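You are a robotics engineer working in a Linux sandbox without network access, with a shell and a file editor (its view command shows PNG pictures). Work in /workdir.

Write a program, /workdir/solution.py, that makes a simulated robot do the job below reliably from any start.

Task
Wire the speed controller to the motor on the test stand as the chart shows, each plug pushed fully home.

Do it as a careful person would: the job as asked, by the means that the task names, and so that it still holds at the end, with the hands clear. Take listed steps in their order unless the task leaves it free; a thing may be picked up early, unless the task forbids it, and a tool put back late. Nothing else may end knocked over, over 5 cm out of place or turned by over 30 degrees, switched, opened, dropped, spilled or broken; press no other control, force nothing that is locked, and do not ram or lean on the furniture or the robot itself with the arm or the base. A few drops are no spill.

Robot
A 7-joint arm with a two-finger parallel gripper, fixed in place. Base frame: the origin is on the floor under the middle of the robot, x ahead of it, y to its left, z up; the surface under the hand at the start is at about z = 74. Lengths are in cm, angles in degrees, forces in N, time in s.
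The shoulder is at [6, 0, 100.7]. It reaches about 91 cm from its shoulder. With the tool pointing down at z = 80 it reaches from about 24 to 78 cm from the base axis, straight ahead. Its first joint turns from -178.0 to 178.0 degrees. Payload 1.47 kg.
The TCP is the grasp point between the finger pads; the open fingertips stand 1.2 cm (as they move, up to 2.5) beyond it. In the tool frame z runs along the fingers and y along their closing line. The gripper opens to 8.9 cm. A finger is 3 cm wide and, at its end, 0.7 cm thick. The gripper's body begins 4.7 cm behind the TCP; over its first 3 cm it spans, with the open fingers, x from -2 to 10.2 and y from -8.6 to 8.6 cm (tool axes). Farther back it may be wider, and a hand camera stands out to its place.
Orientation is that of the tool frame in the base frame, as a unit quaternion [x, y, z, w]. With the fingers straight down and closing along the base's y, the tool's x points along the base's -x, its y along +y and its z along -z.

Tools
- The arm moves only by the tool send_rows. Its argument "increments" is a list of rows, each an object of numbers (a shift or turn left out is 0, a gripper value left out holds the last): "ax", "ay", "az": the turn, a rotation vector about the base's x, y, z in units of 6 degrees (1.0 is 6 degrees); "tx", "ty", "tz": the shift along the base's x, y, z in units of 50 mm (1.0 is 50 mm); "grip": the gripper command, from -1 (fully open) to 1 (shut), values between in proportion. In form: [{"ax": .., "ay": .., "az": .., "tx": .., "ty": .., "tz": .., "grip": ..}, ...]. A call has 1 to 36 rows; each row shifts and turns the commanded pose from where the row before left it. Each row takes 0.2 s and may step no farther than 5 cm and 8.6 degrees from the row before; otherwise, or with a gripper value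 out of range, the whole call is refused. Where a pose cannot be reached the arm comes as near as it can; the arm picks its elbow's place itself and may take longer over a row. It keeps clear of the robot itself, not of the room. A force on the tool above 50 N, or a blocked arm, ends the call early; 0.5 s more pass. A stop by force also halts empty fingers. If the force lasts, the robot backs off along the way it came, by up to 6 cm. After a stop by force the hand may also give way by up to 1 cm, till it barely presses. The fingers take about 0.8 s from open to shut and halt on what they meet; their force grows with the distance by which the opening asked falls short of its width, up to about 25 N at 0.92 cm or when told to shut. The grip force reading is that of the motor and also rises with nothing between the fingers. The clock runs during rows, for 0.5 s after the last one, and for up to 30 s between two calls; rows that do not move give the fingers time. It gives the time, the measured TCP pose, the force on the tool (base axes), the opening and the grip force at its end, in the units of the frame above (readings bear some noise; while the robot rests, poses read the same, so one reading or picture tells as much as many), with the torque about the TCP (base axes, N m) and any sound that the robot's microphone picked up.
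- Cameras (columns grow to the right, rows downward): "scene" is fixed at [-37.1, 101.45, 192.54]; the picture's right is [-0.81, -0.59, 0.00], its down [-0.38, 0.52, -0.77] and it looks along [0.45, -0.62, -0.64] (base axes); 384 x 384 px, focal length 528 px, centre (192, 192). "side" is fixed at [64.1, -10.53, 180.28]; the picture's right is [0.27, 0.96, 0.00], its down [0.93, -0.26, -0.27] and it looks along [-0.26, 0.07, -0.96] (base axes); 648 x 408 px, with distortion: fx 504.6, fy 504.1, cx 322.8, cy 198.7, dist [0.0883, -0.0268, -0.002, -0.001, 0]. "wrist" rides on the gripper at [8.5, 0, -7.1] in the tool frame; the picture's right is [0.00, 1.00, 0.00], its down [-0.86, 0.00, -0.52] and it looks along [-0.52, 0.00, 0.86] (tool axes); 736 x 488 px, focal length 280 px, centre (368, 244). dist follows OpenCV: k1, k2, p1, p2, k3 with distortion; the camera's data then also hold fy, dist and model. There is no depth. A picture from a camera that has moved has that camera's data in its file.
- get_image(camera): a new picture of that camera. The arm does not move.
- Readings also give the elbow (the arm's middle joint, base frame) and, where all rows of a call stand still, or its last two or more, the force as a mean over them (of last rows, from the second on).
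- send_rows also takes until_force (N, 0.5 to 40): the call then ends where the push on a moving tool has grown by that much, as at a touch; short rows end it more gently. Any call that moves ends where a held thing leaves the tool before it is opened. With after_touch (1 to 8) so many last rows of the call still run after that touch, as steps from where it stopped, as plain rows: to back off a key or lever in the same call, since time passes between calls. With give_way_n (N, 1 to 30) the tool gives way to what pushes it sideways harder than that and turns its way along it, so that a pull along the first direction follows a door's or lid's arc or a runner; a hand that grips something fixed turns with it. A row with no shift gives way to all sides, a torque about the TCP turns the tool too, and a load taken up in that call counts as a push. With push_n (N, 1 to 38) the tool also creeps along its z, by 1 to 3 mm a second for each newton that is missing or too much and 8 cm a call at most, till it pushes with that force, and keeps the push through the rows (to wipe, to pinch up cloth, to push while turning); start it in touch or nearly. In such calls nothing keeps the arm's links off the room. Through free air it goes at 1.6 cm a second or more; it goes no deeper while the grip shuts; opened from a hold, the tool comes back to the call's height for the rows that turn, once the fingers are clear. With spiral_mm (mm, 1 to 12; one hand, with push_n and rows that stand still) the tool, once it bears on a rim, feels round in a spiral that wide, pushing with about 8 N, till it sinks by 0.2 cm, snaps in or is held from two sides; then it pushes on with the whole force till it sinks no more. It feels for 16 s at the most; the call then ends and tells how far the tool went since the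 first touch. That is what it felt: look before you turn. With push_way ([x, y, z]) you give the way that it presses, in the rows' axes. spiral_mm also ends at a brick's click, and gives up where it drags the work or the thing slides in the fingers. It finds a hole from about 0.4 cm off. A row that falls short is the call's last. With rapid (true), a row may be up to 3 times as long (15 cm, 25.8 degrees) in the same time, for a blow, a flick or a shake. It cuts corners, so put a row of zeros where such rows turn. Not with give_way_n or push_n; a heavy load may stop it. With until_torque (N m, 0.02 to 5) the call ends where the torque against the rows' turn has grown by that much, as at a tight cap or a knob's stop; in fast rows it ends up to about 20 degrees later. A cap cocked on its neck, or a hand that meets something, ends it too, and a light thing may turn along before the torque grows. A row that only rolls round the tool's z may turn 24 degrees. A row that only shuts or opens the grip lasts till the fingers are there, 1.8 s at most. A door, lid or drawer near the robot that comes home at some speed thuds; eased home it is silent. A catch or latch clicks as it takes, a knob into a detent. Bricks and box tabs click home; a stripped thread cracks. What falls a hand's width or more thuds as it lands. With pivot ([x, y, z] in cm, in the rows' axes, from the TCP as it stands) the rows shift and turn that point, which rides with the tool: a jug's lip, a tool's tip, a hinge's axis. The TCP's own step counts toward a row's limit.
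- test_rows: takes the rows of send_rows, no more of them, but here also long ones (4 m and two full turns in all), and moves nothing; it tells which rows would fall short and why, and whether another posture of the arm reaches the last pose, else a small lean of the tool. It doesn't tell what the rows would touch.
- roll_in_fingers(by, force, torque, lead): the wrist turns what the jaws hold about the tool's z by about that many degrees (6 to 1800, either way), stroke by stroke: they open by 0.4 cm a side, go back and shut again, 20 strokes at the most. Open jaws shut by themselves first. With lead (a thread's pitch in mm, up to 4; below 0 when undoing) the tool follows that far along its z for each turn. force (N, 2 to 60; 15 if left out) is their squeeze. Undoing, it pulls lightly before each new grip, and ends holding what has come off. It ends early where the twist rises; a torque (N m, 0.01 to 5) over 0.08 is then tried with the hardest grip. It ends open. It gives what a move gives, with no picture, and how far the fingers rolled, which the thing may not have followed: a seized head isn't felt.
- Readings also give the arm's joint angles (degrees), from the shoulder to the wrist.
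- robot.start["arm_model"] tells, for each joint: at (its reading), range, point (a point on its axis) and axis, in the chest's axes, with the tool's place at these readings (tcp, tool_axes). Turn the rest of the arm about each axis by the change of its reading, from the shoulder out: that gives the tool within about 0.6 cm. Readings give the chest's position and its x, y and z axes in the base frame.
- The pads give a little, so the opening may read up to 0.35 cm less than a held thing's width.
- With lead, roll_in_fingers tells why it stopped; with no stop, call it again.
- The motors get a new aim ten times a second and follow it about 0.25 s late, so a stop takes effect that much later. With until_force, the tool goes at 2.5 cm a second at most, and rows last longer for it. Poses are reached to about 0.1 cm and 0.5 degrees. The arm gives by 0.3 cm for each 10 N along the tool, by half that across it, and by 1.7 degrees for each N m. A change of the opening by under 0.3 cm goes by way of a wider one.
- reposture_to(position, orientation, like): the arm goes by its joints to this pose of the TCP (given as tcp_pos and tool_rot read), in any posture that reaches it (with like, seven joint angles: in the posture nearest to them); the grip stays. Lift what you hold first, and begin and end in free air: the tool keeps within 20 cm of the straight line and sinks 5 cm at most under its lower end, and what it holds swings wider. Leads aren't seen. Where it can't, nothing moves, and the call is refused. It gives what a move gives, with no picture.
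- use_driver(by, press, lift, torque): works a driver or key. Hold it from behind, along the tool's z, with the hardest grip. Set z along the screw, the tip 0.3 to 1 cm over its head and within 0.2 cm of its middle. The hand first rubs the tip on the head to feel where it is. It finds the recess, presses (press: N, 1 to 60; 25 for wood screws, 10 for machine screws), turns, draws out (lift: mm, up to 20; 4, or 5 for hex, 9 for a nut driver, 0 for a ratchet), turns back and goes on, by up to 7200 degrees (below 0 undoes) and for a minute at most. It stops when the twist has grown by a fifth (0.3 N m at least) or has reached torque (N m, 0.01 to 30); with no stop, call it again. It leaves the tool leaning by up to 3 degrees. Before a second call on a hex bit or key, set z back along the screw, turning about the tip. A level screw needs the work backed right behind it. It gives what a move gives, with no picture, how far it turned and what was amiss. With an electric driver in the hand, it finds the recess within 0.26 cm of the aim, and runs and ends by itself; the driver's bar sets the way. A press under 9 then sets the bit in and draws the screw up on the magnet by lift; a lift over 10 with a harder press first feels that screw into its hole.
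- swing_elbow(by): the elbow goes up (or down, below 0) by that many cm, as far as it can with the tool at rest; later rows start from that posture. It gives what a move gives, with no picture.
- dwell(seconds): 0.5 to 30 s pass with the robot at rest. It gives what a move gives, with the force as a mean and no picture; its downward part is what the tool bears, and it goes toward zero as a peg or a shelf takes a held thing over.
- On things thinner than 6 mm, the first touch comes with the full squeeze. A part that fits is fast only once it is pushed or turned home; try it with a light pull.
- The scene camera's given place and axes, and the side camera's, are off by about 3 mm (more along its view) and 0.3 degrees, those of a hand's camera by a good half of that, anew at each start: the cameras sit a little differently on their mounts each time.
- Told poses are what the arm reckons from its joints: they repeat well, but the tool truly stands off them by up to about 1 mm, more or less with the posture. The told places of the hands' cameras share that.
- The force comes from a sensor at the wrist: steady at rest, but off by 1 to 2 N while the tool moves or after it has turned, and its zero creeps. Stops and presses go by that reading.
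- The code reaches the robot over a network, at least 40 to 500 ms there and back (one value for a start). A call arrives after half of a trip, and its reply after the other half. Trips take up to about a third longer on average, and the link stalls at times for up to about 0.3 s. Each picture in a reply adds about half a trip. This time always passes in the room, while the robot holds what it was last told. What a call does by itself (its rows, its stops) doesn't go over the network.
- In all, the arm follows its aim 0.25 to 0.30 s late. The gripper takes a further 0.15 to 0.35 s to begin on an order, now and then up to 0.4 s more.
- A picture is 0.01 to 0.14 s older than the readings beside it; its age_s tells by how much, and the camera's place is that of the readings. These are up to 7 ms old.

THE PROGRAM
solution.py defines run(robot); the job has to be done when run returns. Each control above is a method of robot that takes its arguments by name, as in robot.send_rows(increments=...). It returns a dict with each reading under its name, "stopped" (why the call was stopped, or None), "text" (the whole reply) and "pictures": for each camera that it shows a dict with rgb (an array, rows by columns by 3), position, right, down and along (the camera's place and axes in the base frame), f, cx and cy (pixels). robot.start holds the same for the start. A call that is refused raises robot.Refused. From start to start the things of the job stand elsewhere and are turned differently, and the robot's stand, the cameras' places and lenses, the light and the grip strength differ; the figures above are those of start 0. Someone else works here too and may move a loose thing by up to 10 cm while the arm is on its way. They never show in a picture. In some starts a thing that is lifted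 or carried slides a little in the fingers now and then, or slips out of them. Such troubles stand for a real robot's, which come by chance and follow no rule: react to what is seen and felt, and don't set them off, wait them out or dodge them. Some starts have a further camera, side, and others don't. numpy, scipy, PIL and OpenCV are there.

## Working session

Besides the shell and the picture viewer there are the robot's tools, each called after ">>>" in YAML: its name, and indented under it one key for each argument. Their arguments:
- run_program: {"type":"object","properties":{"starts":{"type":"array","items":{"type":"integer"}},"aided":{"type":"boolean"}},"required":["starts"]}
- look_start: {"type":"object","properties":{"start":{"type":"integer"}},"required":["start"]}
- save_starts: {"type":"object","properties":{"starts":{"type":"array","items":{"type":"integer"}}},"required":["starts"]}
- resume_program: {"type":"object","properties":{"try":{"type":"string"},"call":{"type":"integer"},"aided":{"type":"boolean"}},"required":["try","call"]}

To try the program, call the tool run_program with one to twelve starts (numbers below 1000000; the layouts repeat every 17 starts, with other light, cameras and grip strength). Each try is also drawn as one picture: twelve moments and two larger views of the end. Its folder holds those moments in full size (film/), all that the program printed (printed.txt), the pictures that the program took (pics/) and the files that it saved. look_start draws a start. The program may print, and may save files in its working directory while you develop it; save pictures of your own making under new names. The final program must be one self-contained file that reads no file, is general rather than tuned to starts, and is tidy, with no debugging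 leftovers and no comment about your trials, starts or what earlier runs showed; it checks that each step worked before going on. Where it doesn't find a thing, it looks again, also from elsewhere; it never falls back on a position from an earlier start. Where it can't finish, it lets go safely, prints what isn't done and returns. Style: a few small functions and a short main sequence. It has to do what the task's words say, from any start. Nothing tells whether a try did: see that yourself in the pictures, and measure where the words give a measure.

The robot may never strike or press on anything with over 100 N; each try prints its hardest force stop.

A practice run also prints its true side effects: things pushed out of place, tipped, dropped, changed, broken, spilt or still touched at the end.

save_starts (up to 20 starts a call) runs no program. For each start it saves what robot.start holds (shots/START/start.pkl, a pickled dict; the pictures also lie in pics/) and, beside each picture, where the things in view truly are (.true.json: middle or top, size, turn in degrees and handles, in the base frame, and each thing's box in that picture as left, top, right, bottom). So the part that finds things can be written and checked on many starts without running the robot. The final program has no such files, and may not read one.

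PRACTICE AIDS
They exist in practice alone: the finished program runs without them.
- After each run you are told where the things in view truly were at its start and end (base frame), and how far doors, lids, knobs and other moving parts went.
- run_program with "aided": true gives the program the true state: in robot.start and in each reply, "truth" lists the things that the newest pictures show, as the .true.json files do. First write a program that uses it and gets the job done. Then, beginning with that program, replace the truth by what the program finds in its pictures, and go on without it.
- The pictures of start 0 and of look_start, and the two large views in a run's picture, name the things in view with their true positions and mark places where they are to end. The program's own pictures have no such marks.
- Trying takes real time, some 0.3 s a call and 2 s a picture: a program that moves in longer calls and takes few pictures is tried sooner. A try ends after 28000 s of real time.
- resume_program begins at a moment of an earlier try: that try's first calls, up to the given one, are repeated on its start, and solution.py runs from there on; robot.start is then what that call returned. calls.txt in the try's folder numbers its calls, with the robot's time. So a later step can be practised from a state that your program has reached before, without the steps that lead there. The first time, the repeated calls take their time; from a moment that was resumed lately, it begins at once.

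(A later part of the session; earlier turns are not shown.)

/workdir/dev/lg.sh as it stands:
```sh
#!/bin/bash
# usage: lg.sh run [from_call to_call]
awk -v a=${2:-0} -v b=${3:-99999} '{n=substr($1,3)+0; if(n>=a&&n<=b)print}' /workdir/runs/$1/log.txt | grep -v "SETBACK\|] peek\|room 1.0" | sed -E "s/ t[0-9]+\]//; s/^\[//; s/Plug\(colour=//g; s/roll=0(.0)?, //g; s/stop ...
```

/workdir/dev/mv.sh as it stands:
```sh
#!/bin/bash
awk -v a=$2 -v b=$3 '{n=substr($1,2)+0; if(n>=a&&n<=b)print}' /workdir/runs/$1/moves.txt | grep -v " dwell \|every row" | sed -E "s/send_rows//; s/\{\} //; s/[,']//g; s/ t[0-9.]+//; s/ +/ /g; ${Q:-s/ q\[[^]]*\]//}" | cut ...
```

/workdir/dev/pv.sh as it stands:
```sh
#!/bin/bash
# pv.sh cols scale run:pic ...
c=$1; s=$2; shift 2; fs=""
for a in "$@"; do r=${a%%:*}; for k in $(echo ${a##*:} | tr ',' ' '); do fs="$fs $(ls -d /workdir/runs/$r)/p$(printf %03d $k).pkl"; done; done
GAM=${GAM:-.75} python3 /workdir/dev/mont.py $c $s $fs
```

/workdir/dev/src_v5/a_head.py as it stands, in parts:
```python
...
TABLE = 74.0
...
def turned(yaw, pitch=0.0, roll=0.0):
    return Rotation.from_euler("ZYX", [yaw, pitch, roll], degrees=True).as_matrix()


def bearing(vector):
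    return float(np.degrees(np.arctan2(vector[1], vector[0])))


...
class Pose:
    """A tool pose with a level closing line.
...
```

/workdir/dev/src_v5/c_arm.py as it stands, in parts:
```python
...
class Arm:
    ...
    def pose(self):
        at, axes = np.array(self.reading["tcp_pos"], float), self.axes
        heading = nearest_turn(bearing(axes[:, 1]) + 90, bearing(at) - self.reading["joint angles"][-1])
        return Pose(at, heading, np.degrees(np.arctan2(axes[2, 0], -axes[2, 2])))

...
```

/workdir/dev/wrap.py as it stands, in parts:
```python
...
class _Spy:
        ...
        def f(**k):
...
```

```bash
cd /workdir && dev/mv.sh 024_start57 96 125 | grep "pic\|15}" | cut -c1-80; W=130 dev/lg.sh 024_start70 74 175 | cut -c1-130 | sed 's/^c[0-9]* //' | tr '\n' '|' | sed 's/=====/\n==/g'; W=130 dev/lg.sh 024_start62 165 260 | cut -c1-130 | sed 's/^c[0-9]* //' | tr '\n' '|' | sed 's/=====/\n==/g'; grep -h -B3 "pushed.*False" runs/024_start{53,75}/log.txt | cut -c1-90; CROP=318,190,418,330 dev/pv.sh 7 2.1 024_start57:18,19,21,23,27 024_start56:27,29
```

```text
c100 24 {until_force: 15} [31.46 -7.95 76.83] F[0.7 0.1 0.4] w1.32 
c102 pic 18 [([30.2 -6.9 74.9] -126.0 90)]
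c104 6 {until_force: 15} [32.11 -8.58 76.8] F[0.0 0.1 0.6] w1.27 
c107 pic 19 [([31.1 -7.5 74.9] -59.0 86)]
c109 6 {until_force: 15} [32.65 -9.01 76.84] F[0.2 0.0 -0.1] w1.4 
c112 pic 20 [([31.7 -8.1 74.9] -46.0 86)]
c114 7 {until_force: 15} [33.41 -9.65 76.86] F[0.0 -0.1 -0.1] w1.4 
c117 pic 21 [([32.6 -8.9 74.9] -47.0 84)]
c119 8 {until_force: 15} [34.17 -10.5 76.76] F[0.0 0.1 -0.2] w1.4 
c122 pic 22 [([33.4 -9.7 74.9] -47.0 85)]
c125 pic 23 [([32.1 -5.0 83.9] -80.0 51)]
|p14 
== black 1|p15 guesses [[-5.39 3.85] 134 0.55]|p17 examined black  144.42 6.90 roll=30.63 0.47 [-5.83 3.77 0.64]|p18 guesses [[-5.68 3.24] 68 0.51]|p20 examined black  84.44 0.43 roll=9.14 0.53 [-5.95 3.45 0.51]|p21 guesses [[-5.88 3.51] 86 0.58]|p23 examined black  85.56 3.22 roll=171.44 0.57 [-5.95 3.56 0.56]|p24 guesses [[-6.02 3.37] 94 0.54]|p26 examined black  85.23 4.53 roll=29.88 0.58 [-5.93 3.59 0.59]|p26 HEARD [heard: pop]|p27 in hand 1.36 -0.02 1.71|p27 heading 90.23 33.91|p27 rim [0.11 0.04 -0.08]|p27 sank 0.00|p27 pushed motor sensor [-0.04 -0.13 -0.91] True|p28 gap motor sensor -0.07|p28 
== black 1|p29 guesses [[-17.41 14.18] 119 0.78]|p31 examined black  118.81 0.14 roll=-4.60 0.82 [-17.39 13.98 0.74]|p31 reach 118.81 55|p31 shut 1.93 0.45||p28 
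== blue 1|p29 guesses [[1.89 -17.96] 426 0.49]|p31 examined blue  414.53 -55.26 3.14e-11 [1.53 -19.53 -0.21]|p32 guesses [[-4.3  -30.42] 461 0.49]|p34 examined blue  460.31 -43.37 0.40 [-4.43 -29.58 2.66]|p35 guesses []|p36 guesses []|p36 HEARD [heard: pop]|p37 in hand 1.35 0.05 1.08|p37 heading -179.85 29.83|p37 rim [0.05 -0.03 -0.23]|p37 sank 0.23|p37 pushed motor A [0.21 -0.09 -0.72] False|p37 higher 1.12 False|p37 raised the blue plug did not snap in|p37 regrip [-16. -12. 0.55] -149.85 15|p37 
== blue 2|p38 guesses [[4.86 -24.2 ] 320 0.77]|p40 examined blue  318.29 -0.09 0.75 [4.86 -24.24 0.55]|p40 reach -41.70 0|p40 crosses False|p40 regrip [-6. -28. 0.55] -89.85 7|[c160 p28 t306] heading -179.90 20.50
[c164 p28 t315] rim [ 0.04  0.03 -0.17]
[c165 p28 t317] sank 0.32
[c166 p28 t320] pushed ('motor', 'A') [ 0.35 -0.01 -0.72] False
--
[c153 p26 t319] heading -180.08 29.84
[c157 p26 t328] rim [-0.04 -0.05  0.24]
[c158 p26 t331] sank 0.07
[c161 p26 t355] pushed ('motor', 'A') [ 0.27 -0.6  -1.31] False
```

View /workdir/v/m.png

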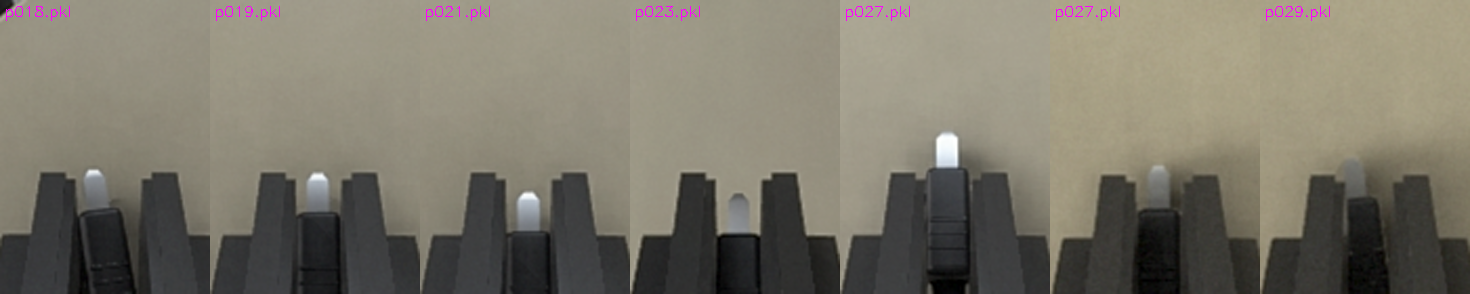

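```bash
cd /workdir && cat dev/x.sh; sed -n 222,226p runs/024_start57/calls.txt | cut -c1-100; dev/x.sh <<'E'
def run(robot):
    arm = Arm(robot)
    def q(tag): print(tag, np.round(arm.pose.at), round(arm.pose.heading), round(arm.pose.tilt), np.round(arm.reading["joint angles"]))
    def t(tag, f, *a):
        try: f(*a); q(tag + " ok"); return True
        except Setback as e: q(tag + " NO " + str(e)[:40])
    q("start")
    for r, z, tilt in ((45, 32, 0), (52, 36, 25), (58, 40, 50), (62, 45, 70)):
        facing = bearing(arm.pose.at)
        goal = Pose(turned(facing) @ [r, 0, TABLE + z], facing, tilt)
        t("move", arm.move, goal)
        if t("straighten", arm.straighten, goal): break
E
```

```text
#!/bin/bash
# experiment: library + stdin as run()
cd /workdir; cat src/*.py - dev/wrap.py > solution.py; python3 -c "import solution"
222 493.0 s send_rows
223 495.0 s send_rows
224 498.4 s send_rows
225 499.9 s dwell
226 500.3 s get_image
```

>>> resume_program:
  try: "024_start57"
  call: 224

```text
start 57: the program ran to its end; ended at 505 s after 2 calls; force stops 0; side effects: none; picture: runs/025_start57/film.png
truly, at the start (base frame, cm): motor lead middle [41.2, -27.7, 74.4]; bullet plug middle [31.7, -22.5, 74.5], turned -61.0 degrees; bullet plug middle [33.8, -26.2, 74.5], turned -61.0 degrees; motor lead middle [41.8, 30.8, 74.3]; bullet plug middle [30.2, 33.6, 74.5], turned -94.0 degrees; bullet plug middle [29.9, 29.5, 74.5], turned -94.0 degrees; motor lead middle [56.9, -41.2, 74.3]; bullet plug middle [45.5, -44.8, 74.5], turned -62.0 degrees; bullet plug middle [47.4, -48.6, 74.5], turned -62.0 degrees; sensor lead middle [42.5, 15.6, 74.3]; sensor plug middle [31.3, 11.7, 74.5], turned -61.0 degrees; sensor plug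 middle [33.3, 8.0, 74.5], turned -61.0 degrees
truly, at the end (base frame, cm): motor lead middle [41.2, -27.7, 74.4]; bullet plug middle [31.7, -22.5, 74.5], turned -61.0 degrees; bullet plug middle [33.8, -26.2, 74.5], turned -61.0 degrees; motor lead middle [41.8, 30.8, 74.3]; bullet plug middle [30.2, 33.6, 74.5], turned -94.0 degrees; bullet plug middle [29.9, 29.5, 74.5], turned -94.0 degrees; motor lead middle [56.9, -41.2, 74.3]; bullet plug middle [45.5, -44.8, 74.5], turned -62.0 degrees; bullet plug middle [47.4, -48.6, 74.5], turned -62.0 degrees; sensor lead middle [45.6, -7.2, 80.2]; sensor plug middle [46.1, -14.0, 77.8], turned 1.0 degrees; sensor plug middle [33.3, -10.3, 75.2], turned 38.0 degrees; wiring chart middle [73.7, -10.2, 87.3], turned -77.0 degrees
start [ 32.  -6. 102.] 1 24 [ -91.  -48.   34.  142. -132.  -74.  103.]
move ok [ 44.  -8. 106.] -11 0 [-138.  -44.   84.   90. -136.  -95.  138.]
straighten ok [ 44.  -8. 106.] -10 0 [ -9. -17.  -2. 119.  -1.  78.  -1.]
pics 0 setbacks 0
```

```bash
cd /workdir && wc -l src/*.py && cat src/a_head.py && cat dev/build.sh dev/wrap.py
```

```text
  176 src/a_head.py
  352 src/b_view.py
  155 src/c_arm.py
  686 src/d_plan.py
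 1369 total
"""Wire the speed controller to the motor as the chart shows.

The plugs lie flat and the sockets face up, so each plug is gripped with the hand leaning
along it, tipped upright and pushed home. A plug that cannot be gripped that way where it
lies is taken to a free spot and gripped anew there. Lengths are in cm, angles in degrees, forces in N.
"""
from collections import Counter
from contextlib import suppress
from dataclasses import dataclass, replace
from itertools import product

import cv2
import numpy as np
from scipy import ndimage
from scipy.optimize import least_squares
from scipy.spatial.transform import Rotation

UP = np.array([0.0, 0.0, 1.0])
TABLE = 74.0

# Leads
HUES = {"blue": (220, 18), "yellow": (48, 12), "orange": (22, 10)}
BODY, PIN = 2.4, 1.0
BULLET_SECTION, SENSOR_SECTION = (1.1, 1.1), (1.7, 1.0)
SLACK_SPAN = (15.0, 19.5)
SEATING_FORCE, FLUSH = 21, 0.13

# Test stand; the sockets are listed from the motor's end to the controller's
LABELS = {"motor": ("C", "B", "A", "sensor"), "controller": ("sensor", "C", "B", "A")}
SOCKET_PITCH, BLOCK_HEIGHT = 3.3, 3.0
PLATES = ((-5.5, 11.8), (-20.2, 20.2), (0.0, 0.8))
BLOCKS = ((-3.1, 1.5), (-17.5, 17.5), (0.0, BLOCK_HEIGHT))
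ROW = ((-0.9, 0.9), (-16.2, 16.2), (BLOCK_HEIGHT, 7.0))
MACHINES = ((3.4, 11.0), (-17.5, 17.5), (0.0, 6.5))
FIXED_WIRES = ((1.5, 4.0), (-16.0, 16.0), (0.0, 2.5))
SEATED_PLUG = ((-0.75, 0.75), (-0.9, 0.9), (0.0, 3.5))
CHART_BOARD = ((0.0, 20.0), (-21.0, 21.0), (-20.0, 20.0))

# The free strip of table before the stand; heights at which the hand clears all leads and a lead hangs free
LANE, CRUISE, HOIST = -14.0, 28.0, 33.0

# Hand, in tool axes
FINGER_END, FINGER_HALF, FULL_OPENING = 2.5, 1.5, 8.9
CAMERA_AT, CAMERA_ALONG = np.array([8.5, 0.0, -7.0]), np.array([-0.52, 0.0, 0.855])
SHOULDER, WRIST_BEHIND, WRIST_OFFSET = np.array([6.0, 0.0, 100.7]), 24.7, 7.6

# Grips: leans with which a plug can be stood upright, and leans that only serve to move it
PLUGGING_LEANS, MOVING_LEANS = (55, 48), (0, 20, -20, 40, -40)
HOVER, SKIM = 0.45, 0.15

ROUNDS, TRIES_PER_LEAD = 3, 10


class Setback(Exception):
    """A step did not work out and may be tried afresh."""


# ---------------------------------------------------------------- geometry

def turned(yaw, pitch=0.0, roll=0.0):
    return Rotation.from_euler("ZYX", [yaw, pitch, roll], degrees=True).as_matrix()


def bearing(vector):
    return float(np.degrees(np.arctan2(vector[1], vector[0])))


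def nearest_turn(angle, to=0.0):
    return to + (angle - to + 180) % 360 - 180


def apart(a, b):
    return float(np.linalg.norm(np.subtract(a, b)))


def lattice(xs, ys, zs):
    return np.array(list(product(xs, ys, zs)), float)


def sheet(origin, axes, xs, ys, step):
    """A grid of points in a frame's xy plane; rows run along x and columns along y."""
    x, y = np.meshgrid(np.arange(xs[0], xs[1] + step / 2, step),
                       np.arange(ys[0], ys[1] + step / 2, step), indexing="ij")
    return origin + x[..., None] * axes[:, 0] + y[..., None] * axes[:, 1]


def ramp(value, low, high):
    return np.clip((value - low) / (high - low), 0, 1)


def largest_patch(mask):
    labels, count = ndimage.label(mask)
    return labels == 1 + np.bincount(labels.ravel())[1:].argmax() if count else mask


@dataclass
class Pose:
    """A tool pose with a level closing line.

    heading points to the camera's side and counts on past 180 as the wrist winds up;
    tilt leans the fingers from straight down toward that side.
    """
    at: np.ndarray
    heading: float
    tilt: float

    @property
    def axes(self):
        return turned(self.heading, -self.tilt, 180)

    @property
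    def stretch(self):
        """How far the wrist joint is from the shoulder; the arm spans 14 to 65."""
        *across, along = (SHOULDER - self.at) @ self.axes
        return np.hypot(np.hypot(*across) - WRIST_OFFSET, along + WRIST_BEHIND)

    def shifted(self, by):
        return replace(self, at=self.at + by)


def pose_with(tool_point, place, heading, tilt):
    """The pose that brings a point riding with the tool to a place."""
    pose = Pose(place, heading, tilt)
    return pose.shifted(-pose.axes @ tool_point)


def viewpoint(target, distance, heading, tilt):
    return pose_with(CAMERA_AT + distance * CAMERA_ALONG, target, heading, tilt)


@dataclass
class Plug:
    """A plug's body: x runs toward the pin and y across its width."""
    colour: str
    at: np.ndarray
    yaw: float
    pitch: float = 0.0
    roll: float = 0.0
    match: float = 0.0

    @property
    def axes(self):
        return turned(self.yaw, self.pitch, self.roll)

    @property
    def section(self):
        return SENSOR_SECTION if self.colour == "black" else BULLET_SECTION

    @property
    def on_edge(self):
        return abs(np.sin(np.radians(self.roll))) > 0.7

    @property
    def width(self):
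        return self.section[int(self.on_edge)]

    @property
    def height(self):
        return self.section[1 - self.on_edge]

    @property
    def tip(self):
        return self.ahead(BODY / 2 + PIN)

    def ahead(self, by):
        return self.at + by * self.axes[:, 0]

    def flat_on(self, z):
        return replace(self, at=np.r_[self.at[:2], z + self.height / 2], pitch=0.0)

    def resting_on(self, z):
        """The plug taken as lying flat, unless its lead plainly tips or lifts it."""
        level = abs(self.pitch) < (14 if self.colour == "black" else 7)
        return self.flat_on(z) if level and self.at[2] < z + self.height / 2 + 0.7 else self


#!/bin/bash
cd /workdir; cat src/*.py > solution.py; [ "$1" = final ] || cat dev/wrap.py >> solution.py; python3 -c "import solution" && wc -l solution.py


# ======== development wrapper
import pickle as _pk, traceback as _tb
np.set_printoptions(precision=2, suppress=True, linewidth=250, legacy="1.25")
_S = dict(n=0, pic=0, t=0, last=None, sb=[])
import re as _re
def note(*a):
    s = " ".join(str(x) for x in a).replace("array", "").replace("\n", " ")
    s = _re.sub(r"(\d\.\d\d)\d+", r"\1", s)
    if s.startswith("SETBACK"): _S["sb"].append(f"c{_S['n']} " + s[8:70])
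    with open("log.txt", "a") as f: f.write(f"[c{_S['n']} p{_S['pic']-1} t{_S['t']:.0f}] {s}\n")
_rng = np.random.default_rng()
def pick(options):
    o = options[_rng.integers(len(options))]; note("pick", o); return o
def peek(camera="scene"): _S["spy"].get_image(camera=camera); note("peek")
_init = Setback.__init__
def _noted(s, *a): Exception.__init__(s, *a); note("raised", str(a[0])[:110])
Setback.__init__ = _noted
class _Spy:
    def __init__(s, r): s._r = r; s.start = r.start; s.Refused = r.Refused; _S["last"] = r.start; _S["spy"] = s
    def __getattr__(s, name):
        def f(**k):
            try: out = getattr(s._r, name)(**k)
            except s._r.Refused as e:
                open("moves.txt", "a").write(f"c{_S['n']} {name} REFUSED {e}\n"); raise
            _S["n"] += 1
            if name == "get_image":
                P = dict(out["pictures"][k["camera"]]); l = _S["last"]
                P.update(tcp=np.array(l["tcp_pos"]), R=Rotation.from_quat(l["tool_rot"]).as_matrix(), width=l["width"], truth=out.get("truth"), q=l["joint angles"], call=_S["n"])
                P["png"] = cv2.imencode(".png", P.pop("rgb"))[1]
                _pk.dump(P, open(f"p{_S['pic']:03d}.pkl", "wb")); _S["pic"] += 1
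                near = [(t["centre"], t["yaw"], t["tilt"]) for t in out.get("truth") or [] if "plug" in t["name"] and apart(t["centre"][:2], l["tcp_pos"][:2]) < 7]
                open("moves.txt", "a").write(f"c{_S['n']} pic {_S['pic']-1} {near}\n")
            elif name == "test_rows":
                open("moves.txt", "a").write(f"c{_S['n']} test {out['text'][:200]!r}\n")
            else:
                _S["last"] = out; _S["t"] = out["time"]
                heard = _re.findall("heard.*", out["text"])
                kk = {a: b for a, b in k.items() if a not in ("increments", "position", "orientation", "like")}
                open("moves.txt", "a").write(f"c{_S['n']} {name} {len(k.get('increments', []))} {kk} t{out['time']} {out['tcp_pos']} F{out['ft_force']} w{out['width']} q{[round(x) for x in out['joint angles']]} {heard or ''} {out['stopped'] or ''}\n")
                if heard and "snap" not in heard[0]: note("HEARD", heard)
            return out
        return f
_run = run
def run(robot):
    try: _run(_Spy(robot))
    except Exception: note(_tb.format_exc()); print(_tb.format_exc()[-600:])
    print("pics", _S["pic"], "setbacks", len(_S["sb"]))
```

```bash
cd /workdir && cat src/b_view.py
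```

```text
# ---------------------------------------------------------------- pictures

class View:
    """A picture of the hand camera; mount corrects the camera's told place and axes."""

    def __init__(self, picture, tcp, tool_axes, opening, mount):
        self.picture = picture
        self.rgb = cv2.GaussianBlur(picture["rgb"].astype(np.float32), (0, 0), 0.6)
        self.hue, self.saturation, self.value = cv2.split(cv2.cvtColor(self.rgb, cv2.COLOR_RGB2HSV))
        self.centre = np.array([picture["cx"], picture["cy"]]) - 0.5
        self.remount(mount)
        self.clear = self.past_hand(tcp, tool_axes, opening / 2)
        self.masks = {}

    def remount(self, mount):
        told = np.column_stack([self.picture[name] for name in ("right", "down", "along")])
        self.at = self.picture["position"] + told @ mount[:3]
        self.axes = told @ turned(*mount[3:6])

    def pixels(self, points):
        local = (points - self.at) @ self.axes
        return self.centre + self.picture["f"] * local[..., :2] / np.maximum(local[..., 2:], 0.1)

    def on_level(self, pixels, z):
        slopes = (pixels - self.centre) / self.picture["f"]
        rays = slopes @ self.axes[:, :2].T + self.axes[:, 2]
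        return self.at + rays * ((z - self.at[2]) / np.minimum(rays[..., 2], -1e-3))[..., None]

    def sample(self, image, points):
        where = self.pixels(points).astype(np.float32)
        return cv2.remap(image.astype(np.float32), where, None, cv2.INTER_LINEAR)

    def beside(self, bodies):
        """0 where convex bodies, given by their corners, show, and 1 elsewhere."""
        image = np.ones(self.value.shape, np.float32)
        for corners in bodies:
            cv2.fillConvexPoly(image, cv2.convexHull(self.pixels(corners).round().astype(np.int32)), 0)
        return image

    def past_hand(self, tcp, tool_axes, gap):
        """1 where the room shows, 0 where the hand hides it."""
        end = FINGER_END - (2 * gap / FULL_OPENING) ** 2
        pad = lattice((-1.6, 1.65), (gap - 0.08, gap + 0.8), (-1.5, end + 0.1))
        rib = lattice((-1.0, 1.0), (gap, gap + 1.45), (-1.5, end - 0.4))
        link = np.r_[lattice((-1.5, 1.7), (gap, gap + 2.0), (-1.2, -4.5)),
                     lattice((-1.5, 1.2), (gap + 6.0,), (-3.0, -4.5))]
        clear = self.beside(tcp + (part * [1, side, 1]) @ tool_axes.T
                            for part in (pad, rib, link) for side in (-1, 1))
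        clear[int(0.88 * len(clear)):] = 0
        return clear

    def mask(self, colour):
        """How much of each pixel has a lead's colour."""
        if colour not in self.masks:
            self.masks[colour] = self.clear * (self.dark() if colour == "black" else self.tinted(colour))
        return self.masks[colour]

    def dark(self):
        """Black plastic is much darker than its surroundings or, where it shines, greyer."""
        light = self.value / (ndimage.grey_closing(cv2.blur(self.value, (5, 5)), size=71) + 1)
        coolness = np.clip(128 + 150 * np.log(self.rgb + 4) @ [-0.5, -0.5, 1], 0, 255)
        cooler = coolness - cv2.medianBlur(coolness.round().astype(np.uint8), 71)
        matt = ramp(light, 0.42, 0.22) * ramp(self.saturation * light, 0.2, 0.13)
        shiny = ramp(light, 1.05, 0.9) * ramp(cooler, 6, 15)
        plates = ramp(cv2.blur(self.saturation * (abs(self.hue - 70) > 50), (3, 3)), 0.24, 0.36)
        return np.maximum(matt, shiny) * (1 - plates)

    def strength(self, colour):
        hue, spread = HUES[colour]
        return self.saturation * (abs(self.hue - hue) < spread) * (self.value > 25)

    def tinted(self, colour):
        strength = self.strength(colour)
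        near_core = cv2.dilate((strength > 0.6).astype(np.uint8), np.ones((5, 5)))
        return near_core * (ramp(strength, 0.15, 0.68) if colour == "blue" else ramp(strength, 0.4, 0.78))

    def wire(self, colour, stand):
        """1 where a lead shows on the table, however thin and pale."""
        shows = self.strength(colour) > 0.3 if colour == "blue" else self.mask(colour) > 0.5
        if colour == "black":
            shows &= ~ndimage.binary_dilation(sum(self.wire(other, stand) for other in HUES), iterations=5)
        return shows * self.clear * self.beside(stand.corners(box) for box in (PLATES, ROW, MACHINES))

    def bare(self, stand):
        """True where a pixel looks like most of the table in front of the stand."""
        table_points = sheet(stand.at, stand.axes, (-20, -5), (-45, 45), 0.5)
        smooth = np.log(cv2.blur(self.rgb, (3, 3)) + 2)
        tint = smooth - smooth.mean(axis=2, keepdims=True)
        shown = self.sample(self.clear, table_points) > 0.9
        usual = np.median(self.sample(tint, table_points)[shown], axis=0)
        return (np.linalg.norm(tint - usual, axis=2) < 0.11) & (self.mask("black") < 0.4) & (self.clear > 0)


# ---------------------------------------------------------------- the stand and the chart

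class Stand:
    """The two socket blocks. The frame sits on the table midway along the row of sockets,
    with x toward the motor and the controller behind them and y toward the controller."""

    def __init__(self, blocks, top):
        self.blocks, self.top = np.reshape(blocks, (2, 3)), top
        self.table = top - BLOCK_HEIGHT
        self.yaw = bearing(self.blocks[1] - self.blocks[0]) - 90
        self.at, self.axes = np.r_[self.blocks[:, :2].mean(axis=0), self.table], turned(self.yaw)
        self.sockets = {(unit, label): np.array([x, y, top]) + (k - 1.5) * SOCKET_PITCH * turned(yaw)[:, 1]
                        for unit, (x, y, yaw) in zip(LABELS, self.blocks)
                        for k, label in enumerate(LABELS[unit])}

    def place(self, x, y, z=0.0):
        return self.at + self.axes @ [x, y, z]

    def local(self, points):
        return (points - self.at) @ self.axes

    def corners(self, box):
        return self.at + lattice(*box) @ self.axes.T


def spot_stand(view, table):
    """The stand's rough place, from its red and blue plates and the blocks on them."""
    points = sheet(table * UP, np.eye(3), (20, 85), (-65, 65), 0.2)
    hue, saturation, _ = cv2.split(cv2.cvtColor(view.sample(view.rgb * view.clear[..., None], points),
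                                                cv2.COLOR_RGB2HSV))
    plates = []
    for plate_hue in (2, 210):
        mask = (abs(nearest_turn(hue - plate_hue)) < 13) & (saturation > 0.28) & (saturation < 0.68)
        mask = ndimage.binary_opening(mask, np.ones((4, 4)))
        mask &= largest_patch(ndimage.binary_dilation(mask, iterations=12))
        if mask.sum() < 800:
            return None
        plates.append(np.array(cv2.minAreaRect(points[mask][:, :2].astype(np.float32))[0]))
    yaw = bearing(plates[1] - plates[0]) - 90
    blocks = [spot_block(view, np.r_[plate, table + BLOCK_HEIGHT], yaw) for plate in plates]
    if min(score for score, _ in blocks) < 0.5:
        return None
    motor, controller = (middle for _, middle in blocks)
    yaw = bearing(controller - motor) - 90
    return Stand([[*motor[:2], yaw], [*controller[:2], yaw]], table + BLOCK_HEIGHT)


def spot_block(view, near, yaw):
    """Match a block's light top with its four dark sockets; gives the score and the row's middle."""
    x, y, _ = sheet(0, np.eye(3), (-1.4, 2.4), (-7.6, 7.6), 0.1).transpose(2, 0, 1)
    holes = np.hypot(x, y % SOCKET_PITCH - SOCKET_PITCH / 2) < 0.35
    pattern = ((x < 1.55) & (abs(y) < 6.95) & ~holes).astype(np.float32)
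    found = []
    for angle in yaw + np.arange(-12, 13, 1.5):
        points = sheet(near, turned(angle), (-12, 6), (-13, 13), 0.1)
        edges = [cv2.GaussianBlur(image, (0, 0), 1.5) - cv2.GaussianBlur(image, (0, 0), 6)
                 for image in (view.sample(view.rgb.min(axis=2), points), pattern)]
        _, score, _, (column, row) = cv2.minMaxLoc(cv2.matchTemplate(*edges, cv2.TM_CCOEFF_NORMED))
        found.append((score, points[row + 14, column + 76]))
    return max(found, key=lambda entry: entry[0])


def hole_middle(view, near, axes):
    """The middle of the empty socket close to a place, or None if it is not in plain view."""
    for _ in range(3):
        points = sheet(near, axes, (-1.1, 1.1), (-0.8, 0.8), 0.025)
        light = view.sample(view.rgb.min(axis=2), points)
        high, low = np.percentile(light, [60, 1])
        if view.sample(view.clear, points).min() < 1 or low > 0.75 * high - 1:
            return None
        weight = ramp((high - light) / (high - low), 0.3, 0.7)
        near = np.tensordot(weight, points, 2) / weight.sum()
    return near if weight.sum() - weight[2:-2, 2:-2].sum() < 0.5 else None


def calibrate(views, stand):
    """Fit the blocks and the camera's mount together to the sockets seen from several sides."""
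    sightings = []
    for view, (name, place) in product(views, stand.sockets.items()):
        middle = hole_middle(view, place, stand.axes)
        if middle is not None:
            sightings.append((view, name, view.pixels(middle)))
    if any(sum(name[0] == unit for _, name, _ in sightings) < 6 for unit in LABELS):
        raise Setback("too few sockets are in view")

    def misfit(values):
        sockets = Stand(values[6:12], values[12]).sockets
        for view, arm_error in zip(views, values[13:].reshape(-1, 3)):
            view.remount(values)
            view.at += arm_error
        errors = [view.pixels(sockets[name]) - pixel for view, name, pixel in sightings]
        return np.r_[np.ravel(errors), 3 * values[:6], 8 * values[13:]]

    start = np.r_[np.zeros(6), stand.blocks.ravel(), stand.top, np.zeros(3 * len(views))]
    fit = least_squares(misfit, start, loss="soft_l1", f_scale=0.5)
    if np.median(abs(fit.fun)) > 0.6:
        raise Setback("the sockets do not fit the stand")
    return Stand(fit.x[6:12], fit.x[12]), fit.x[:6]


def chart_line(view, colour, stand):
    """The picture points where a coloured line of the chart ends, the motor's end first."""
    mask = view.mask(colour) > 0.4
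    labels, count = ndimage.label(ndimage.binary_dilation(mask, iterations=5))
    lines = []
    for label in range(1, count + 1):
        pixels = np.argwhere(mask & (labels == label))[:, ::-1]
        x, y, _ = stand.local(view.on_level(pixels, stand.table)).T
        if len(pixels) > 100 and x.min() > 13:
            thickness, length = np.sqrt(np.linalg.eigvalsh(np.cov(pixels.T)))
            if length > 8 * thickness:
                lines.append(pixels[np.argsort(y)])
    if not lines:
        raise Setback(f"the chart's {colour} line is not in view")
    tenths = np.array_split(max(lines, key=len), 10)
    return np.array([tenths[0].mean(axis=0), tenths[-1].mean(axis=0)])


def triangulate(views, pixels, near):
    fit = least_squares(lambda point: np.ravel([view.pixels(point) for view in views]) - np.ravel(pixels), near)
    if abs(fit.fun).max() > 4:
        raise Setback("the pictures of the chart disagree")
    return fit.x


class Chart:
    """Which sockets each lead joins, and where the chart's board stands."""

    def __init__(self, views, stand):
        lines = np.array([[chart_line(view, colour, stand) for view in views] for colour in HUES])
        ends = np.array([[triangulate(views, line[:, end], stand.place(25, 0, 10)) for end in (0, 1)]
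                         for line in lines])
        downward = np.argsort(-ends[..., 2], axis=0)
        steps = np.diff(np.take_along_axis(ends, downward[..., None], axis=0), axis=0).reshape(-1, 3)
        if np.ptp(steps, axis=0).max() > 1.5 or steps[:, 2].max() > -1.5:
            raise Setback("the chart's lines do not end in even rows")
        self.wiring = {"black": {unit: "sensor" for unit in LABELS}}
        for colour, row in zip(HUES, np.argsort(downward, axis=0)):
            self.wiring[colour] = {unit: "ABC"[k] for unit, k in zip(LABELS, row)}
        self.at = ends.mean(axis=(0, 1))
        yaw = bearing((ends[:, 1] - ends[:, 0]).sum(axis=0)) - 90
        back, _, up = ((ends.reshape(-1, 3) - self.at) @ turned(yaw)).T
        self.axes = turned(yaw, np.degrees(np.arctan(back @ up / (up @ up))))


# ---------------------------------------------------------------- plugs

def plug_pattern(section, yaw, step):
    """Weights that sum to 1 over a plug's body and lead when nothing lies round them."""
    x, y, _ = sheet(0, turned(-yaw), (-3, 3), (-3, 3), step).transpose(2, 0, 1)
    half = section[0] / 2
    body = (abs(x) < BODY / 2) & (abs(y) < half)
    lead = (x < -BODY / 2 - 0.3) & (x > -BODY / 2 - 1.5) & (abs(y) < 0.2)
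    flanks = (abs(x) < BODY / 2) & (abs(abs(y) - half - 0.7) < 0.2)
    ends = (abs(abs(x) - BODY / 2 - 0.8) < 0.3) & (abs(abs(y) - half) < 0.15)
    parts = ((1.1, body & (abs(y) > 0.25)), (-0.4, body), (0.3, lead), (-0.5, lead[::-1, ::-1]),
             (-0.6, flanks), (-0.6, ends))
    return sum(weight * part / part.sum() for weight, part in parts).astype(np.float32)


def spot_plugs(view, colour, stand):
    """Likely loose plugs of a colour; match is high for a clear one amid bare table."""
    step, yaws = 0.125, np.arange(0, 360, 15)
    points = sheet(stand.place(0, 0, 0.55), stand.axes, (-21.5, 16), (-58, 58), step)
    off_stand = view.beside(stand.corners(box) for box in (ROW, FIXED_WIRES, MACHINES))
    mask = view.sample(view.mask(colour) * off_stand, points)
    section = Plug(colour, stand.at, 0).section
    scores = np.array([cv2.filter2D(mask, -1, plug_pattern(section, yaw, step)) for yaw in yaws])
    best = scores.max(axis=0)
    amid_table = ramp(cv2.blur(view.sample(view.bare(stand), points), (49, 49)), -0.5, 0.5)
    amid_table *= ramp(cv2.blur(view.sample(view.beside([stand.corners(PLATES)]), points), (17, 17)), -1.1, 0.4)
    peaks = np.argwhere((best > 0.3) & (best == ndimage.maximum_filter(best, 15)))
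    plugs = []
    for i, j in sorted(map(tuple, peaks), key=lambda peak: -best[peak] * amid_table[peak])[:5]:
        guess = Plug(colour, points[i, j], stand.yaw + yaws[scores[:, i, j].argmax()])
        plug = fit_either_way([view], guess, (1, 1, 0, 20, 0, 0))
        if all(apart(plug.at, other.at) > 0.8 for other in plugs):
            plugs.append(replace(plug, match=plug.match * amid_table[i, j]))
    return sorted(plugs, key=lambda plug: -plug.match)


def cover(outline, pixels, blur=1.3):
    """How far each pixel lies within the convex hull of some picture points."""
    hull = outline[cv2.convexHull(outline.astype(np.float32), returnPoints=False)[:, 0]]
    normals = (np.roll(hull, -1, axis=0) - hull) @ [[0, -1], [1, 0]]
    normals /= np.linalg.norm(normals, axis=1, keepdims=True) + 1e-9
    outside = (normals @ pixels.T - (normals * hull).sum(axis=1, keepdims=True)).max(axis=0)
    return 0.5 - 0.5 * np.tanh(outside / blur)


def silhouette(plug, view, pixels, seen):
    """The plug as its colour's mask would show it; the metal pin may count in or not."""
    def ring(x, radius):
        return [[x, radius * np.cos(a), radius * np.sin(a)] for a in np.arange(8) * np.pi / 4]

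    axes, (y, z) = plug.axes, np.array(plug.section) / 2
    body = np.r_[lattice((-BODY / 2, BODY / 2), (0.1 - y, y - 0.1), (-z, z)),
                 lattice((-BODY / 2, BODY / 2), (-y, y), (0.1 - z, z - 0.1))]
    sleeve = np.array(ring(-BODY / 2 + 0.2, 0.42) + ring(-BODY / 2 - 1.9, 0.2))
    pin = lattice((BODY / 2, BODY / 2 + PIN), (0.3 - y, y - 0.3), (-0.23, 0.23))
    body, sleeve, pin = (cover(view.pixels(plug.at + part @ axes.T), pixels) for part in (body, sleeve, pin))
    pin_in_front = ramp((view.at - plug.ahead(BODY / 2)) @ axes[:, 0], -1, 1)
    plastic = np.maximum(body, sleeve) * (1 - pin * pin_in_front)
    metal = np.minimum(pin, 1 - plastic)
    return plastic + metal * np.clip(metal @ (seen - plastic) / (metal @ metal + 1), 0, plug.colour == "black")


def fit_plug(views, guess, slack):
    """Fit a plug's outline to pictures. slack gives the expected error of the guess along the
    plug, across it and off its top, and in yaw, pitch and roll; 0 keeps that part fixed."""
    slack, frame = np.array(slack, float), turned(guess.yaw, guess.pitch)
    windows = []
    for view in views:
        radius = 2.8 * view.picture["f"] / ((guess.at - view.at) @ view.axes[:, 2])
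        offsets = lattice(*[np.linspace(-1, 1, 71)] * 2, [0])[:, :2]
        pixels = view.pixels(guess.at) + radius * offsets[np.hypot(*offsets.T) < 1]
        seen, clear = (ndimage.map_coordinates(image, pixels.T[::-1], order=1)
                       for image in (view.mask(guess.colour), view.clear))
        windows.append((view, pixels[clear > 0.99], seen[clear > 0.99]))

    def varied(values):
        change = np.zeros(6)
        change[slack > 0] = values * slack[slack > 0]
        return Plug(guess.colour, guess.at + frame @ change[:3], *(change[3:] + (guess.yaw, guess.pitch, guess.roll)))

    def misfit(values):
        plug = varied(values)
        return np.concatenate([silhouette(plug, view, pixels, seen) - seen for view, pixels, seen in windows] + [values])

    plug = varied(least_squares(misfit, np.zeros(np.count_nonzero(slack)), ftol=1e-4, max_nfev=30).x)
    overlaps = []
    for view, pixels, seen in windows:
        drawn = silhouette(plug, view, pixels, seen)
        overlaps.append(np.minimum(drawn, seen).sum() / max(np.maximum(drawn, seen).sum(), 250))
    return replace(plug, match=min(overlaps))


def fit_either_way(views, guess, slack):
    rolls = (0, 60, 120) if guess.colour == "black" else (0,)
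    fits = [fit_plug(views, replace(guess, yaw=guess.yaw + turn, roll=roll), slack)
            for turn, roll in product((0, 180), rolls)]
    return max(fits, key=lambda plug: plug.match)


def slide_of(plug, view):
    """How far a held plug's body reaches past where it is expected to end, or None if that is unclear."""
    step, half, axes = 0.025, plug.width * (0.35 if plug.colour == "black" else 0.55), turned(plug.yaw, plug.pitch)
    points = sheet(plug.ahead(BODY / 2) + plug.height / 2 * axes[:, 2], axes, (-4.5, 3.0), (-half, half), step)
    red, green, blue = view.sample(view.rgb, points).transpose(2, 0, 1)
    if plug.colour == "black":
        profile = -np.log(green.mean(axis=1) + 30)
    else:
        profile = (np.log((red + 8) / (blue + 8)) * (-1 if plug.colour == "blue" else 1)).max(axis=1)
    drops = np.correlate(profile, np.r_[np.full(40, 1 / 40), np.full(20, -1 / 20)])
    slides = np.arange(len(drops)) * step - 3.5
    best = np.argmax(drops * np.interp(slides, (-3.5, 0, 2.5), (0.5, 1, 0.2)))
    return slides[best] if drops[best] > 0.2 else None
```

```bash
cd /workdir && cat src/c_arm.py
```

```text
# ---------------------------------------------------------------- the arm

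def easy_pose(at, heading, tilt=0):
    """A pose near the given one that neither folds, stretches nor winds up the arm."""
    facing, radius = bearing(at), np.clip(np.hypot(*at[:2]), 31 - tilt / 4, 56 - tilt / 4)
    return Pose(turned(facing) @ [radius, 0, at[2]], np.clip(heading, facing - 155, facing + 155), tilt)


def over(pose, z, tilt=0):
    return easy_pose(np.r_[pose.at[:2], z], pose.heading, tilt)


def steps(start, goals, shift, turn):
    """Poses on the way through the goals, each within a shift and a turn of the one before."""
    poses = []
    for goal in goals:
        way, swing, tip = goal.at - start.at, goal.heading - start.heading, goal.tilt - start.tilt
        count = int(max(np.linalg.norm(way) / shift, np.hypot(swing, tip) / turn)) + 1
        poses += [Pose(start.at + part * way, start.heading + part * swing, start.tilt + part * tip)
                  for part in np.arange(1, count + 1) / count]
        start = goal
    return poses


class Arm:
    def __init__(self, robot):
        self.robot, self.reading = robot, robot.start
        self.mount, self.sounds = np.zeros(6), set()

    @property
    def axes(self):
        return Rotation.from_quat(self.reading["tool_rot"]).as_matrix()

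    @property
    def pose(self):
        at, axes = np.array(self.reading["tcp_pos"], float), self.axes
        heading = nearest_turn(bearing(axes[:, 1]) + 90, bearing(at) - self.reading["joint angles"][-1])
        return Pose(at, heading, np.degrees(np.arctan2(axes[2, 0], -axes[2, 2])))

    @property
    def opening(self):
        return self.reading["width"]

    def place_of(self, tool_point):
        return self.pose.at + self.axes @ tool_point

    def call(self, control, **arguments):
        try:
            self.reading = getattr(self.robot, control)(**arguments)
        except self.robot.Refused as refusal:
            raise Setback(f"the robot refused a move ({refusal})") from refusal
        return self.listen(self.reading)

    def listen(self, reply):
        self.sounds |= {sound for sound in ("snap", "pop") if sound in reply["text"].partition("heard")[2]}
        return reply

    def heard(self, sound):
        """Whether a sound has come since this was last asked."""
        came = sound in self.sounds
        self.sounds.discard(sound)
        return came

    def rows(self, goals, shift, turn):
        rows, at, axes = [], self.pose.at, self.axes
        for pose in steps(self.pose, goals, shift, turn):
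            step = np.r_[(pose.at - at) / 5, Rotation.from_matrix(pose.axes @ axes.T).as_rotvec(degrees=True) / 6]
            rows.append(dict(zip(("tx", "ty", "tz", "ax", "ay", "az"), step.tolist())))
            at, axes = pose.at, pose.axes
        return rows

    def can_reach(self, *goals):
        try:
            return "every row is in reach" in self.robot.test_rows(increments=self.rows(goals, 15, 35))["text"]
        except self.robot.Refused:
            return False

    def first_way(self, ways):
        """The first of several ways that the arm can follow to its end."""
        for way in ways:
            if self.can_reach(*way):
                return way
        raise Setback("the arm has no way there")

    def is_at(self, goal):
        here = self.pose
        return apart(here.at, goal.at) < 1 and np.hypot(here.heading - goal.heading, here.tilt - goal.tilt) < 5

    def move(self, *goals, pace=3.5, **limits):
        poses = steps(self.pose, goals, pace, 7)
        for first in range(0, len(poses), 32):
            part = poses[first:first + 32]
            if self.call("send_rows", increments=self.rows(part, 4.9, 8.4), **limits)["stopped"]:
                raise Setback(self.reading["stopped"])
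            if not self.is_at(part[-1]):
                raise Setback("the arm fell short")

    def settle(self, *goals, **manner):
        """Move, then take out what the arm is left off the last goal."""
        self.move(*goals, **manner)
        self.call("dwell", seconds=0.5)
        self.move(goals[-1])

    def edge(self, *goals):
        """Move in small steps close to the table."""
        self.move(*goals, pace=0.15, until_force=15)

    def feel(self, way, force, pace=0.12):
        """Shift the tool until it meets a force; True if it did."""
        count = min(int(np.linalg.norm(way) / pace) + 1, 36)
        row = dict(zip(("tx", "ty", "tz"), (way / count / 5).tolist()))
        return bool(self.call("send_rows", increments=[row] * count, until_force=force)["stopped"])

    def straighten(self, goal):
        """Go to a pose by the joints, with the elbow as nearly upright as it can be."""
        facing = bearing(goal.at)
        self.call("reposture_to", position=goal.at.tolist(),
                  orientation=Rotation.from_matrix(goal.axes).as_quat().tolist(),
                  like=[facing, -20, 0, 120, 0, 70, float(np.clip(facing - goal.heading, -160, 160))])

    def fly(self, goal):
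        """Rise, and cross over to a pose high above the table."""
        here = self.pose
        if here.at[2] < goal.at[2] - 4:
            tops = over(here, goal.at[2]), here.shifted((goal.at - here.at) * UP), over(here, goal.at[2], -30)
            with suppress(Setback):
                self.move(*self.first_way([here.shifted(4 * UP), top] for top in tops), pace=4.5)
        for _ in range(2):
            with suppress(Setback):
                self.move(goal, pace=4.5)
            if not self.is_at(goal) or abs(self.reading["joint angles"][2]) > 35:
                with suppress(Setback):
                    self.straighten(goal)
            if self.is_at(goal):
                return
            self.straighten(over(self.pose, goal.at[2]))
        raise Setback("the arm found no way across")

    def grip(self, opening):
        if opening < FULL_OPENING or self.opening < FULL_OPENING - 0.2:
            self.call("send_rows", increments=[{"grip": 1 - 2 * opening / FULL_OPENING}, {}])

    def look(self):
        self.call("dwell", seconds=0.5)
        picture = self.listen(self.robot.get_image(camera="wrist"))["pictures"]["wrist"]
        return View(picture, self.pose.at, self.axes, self.opening, self.mount)

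    def look_from(self, poses):
        views = []
        for pose in poses:
            self.move(pose)
            views.append(self.look())
        return views
```

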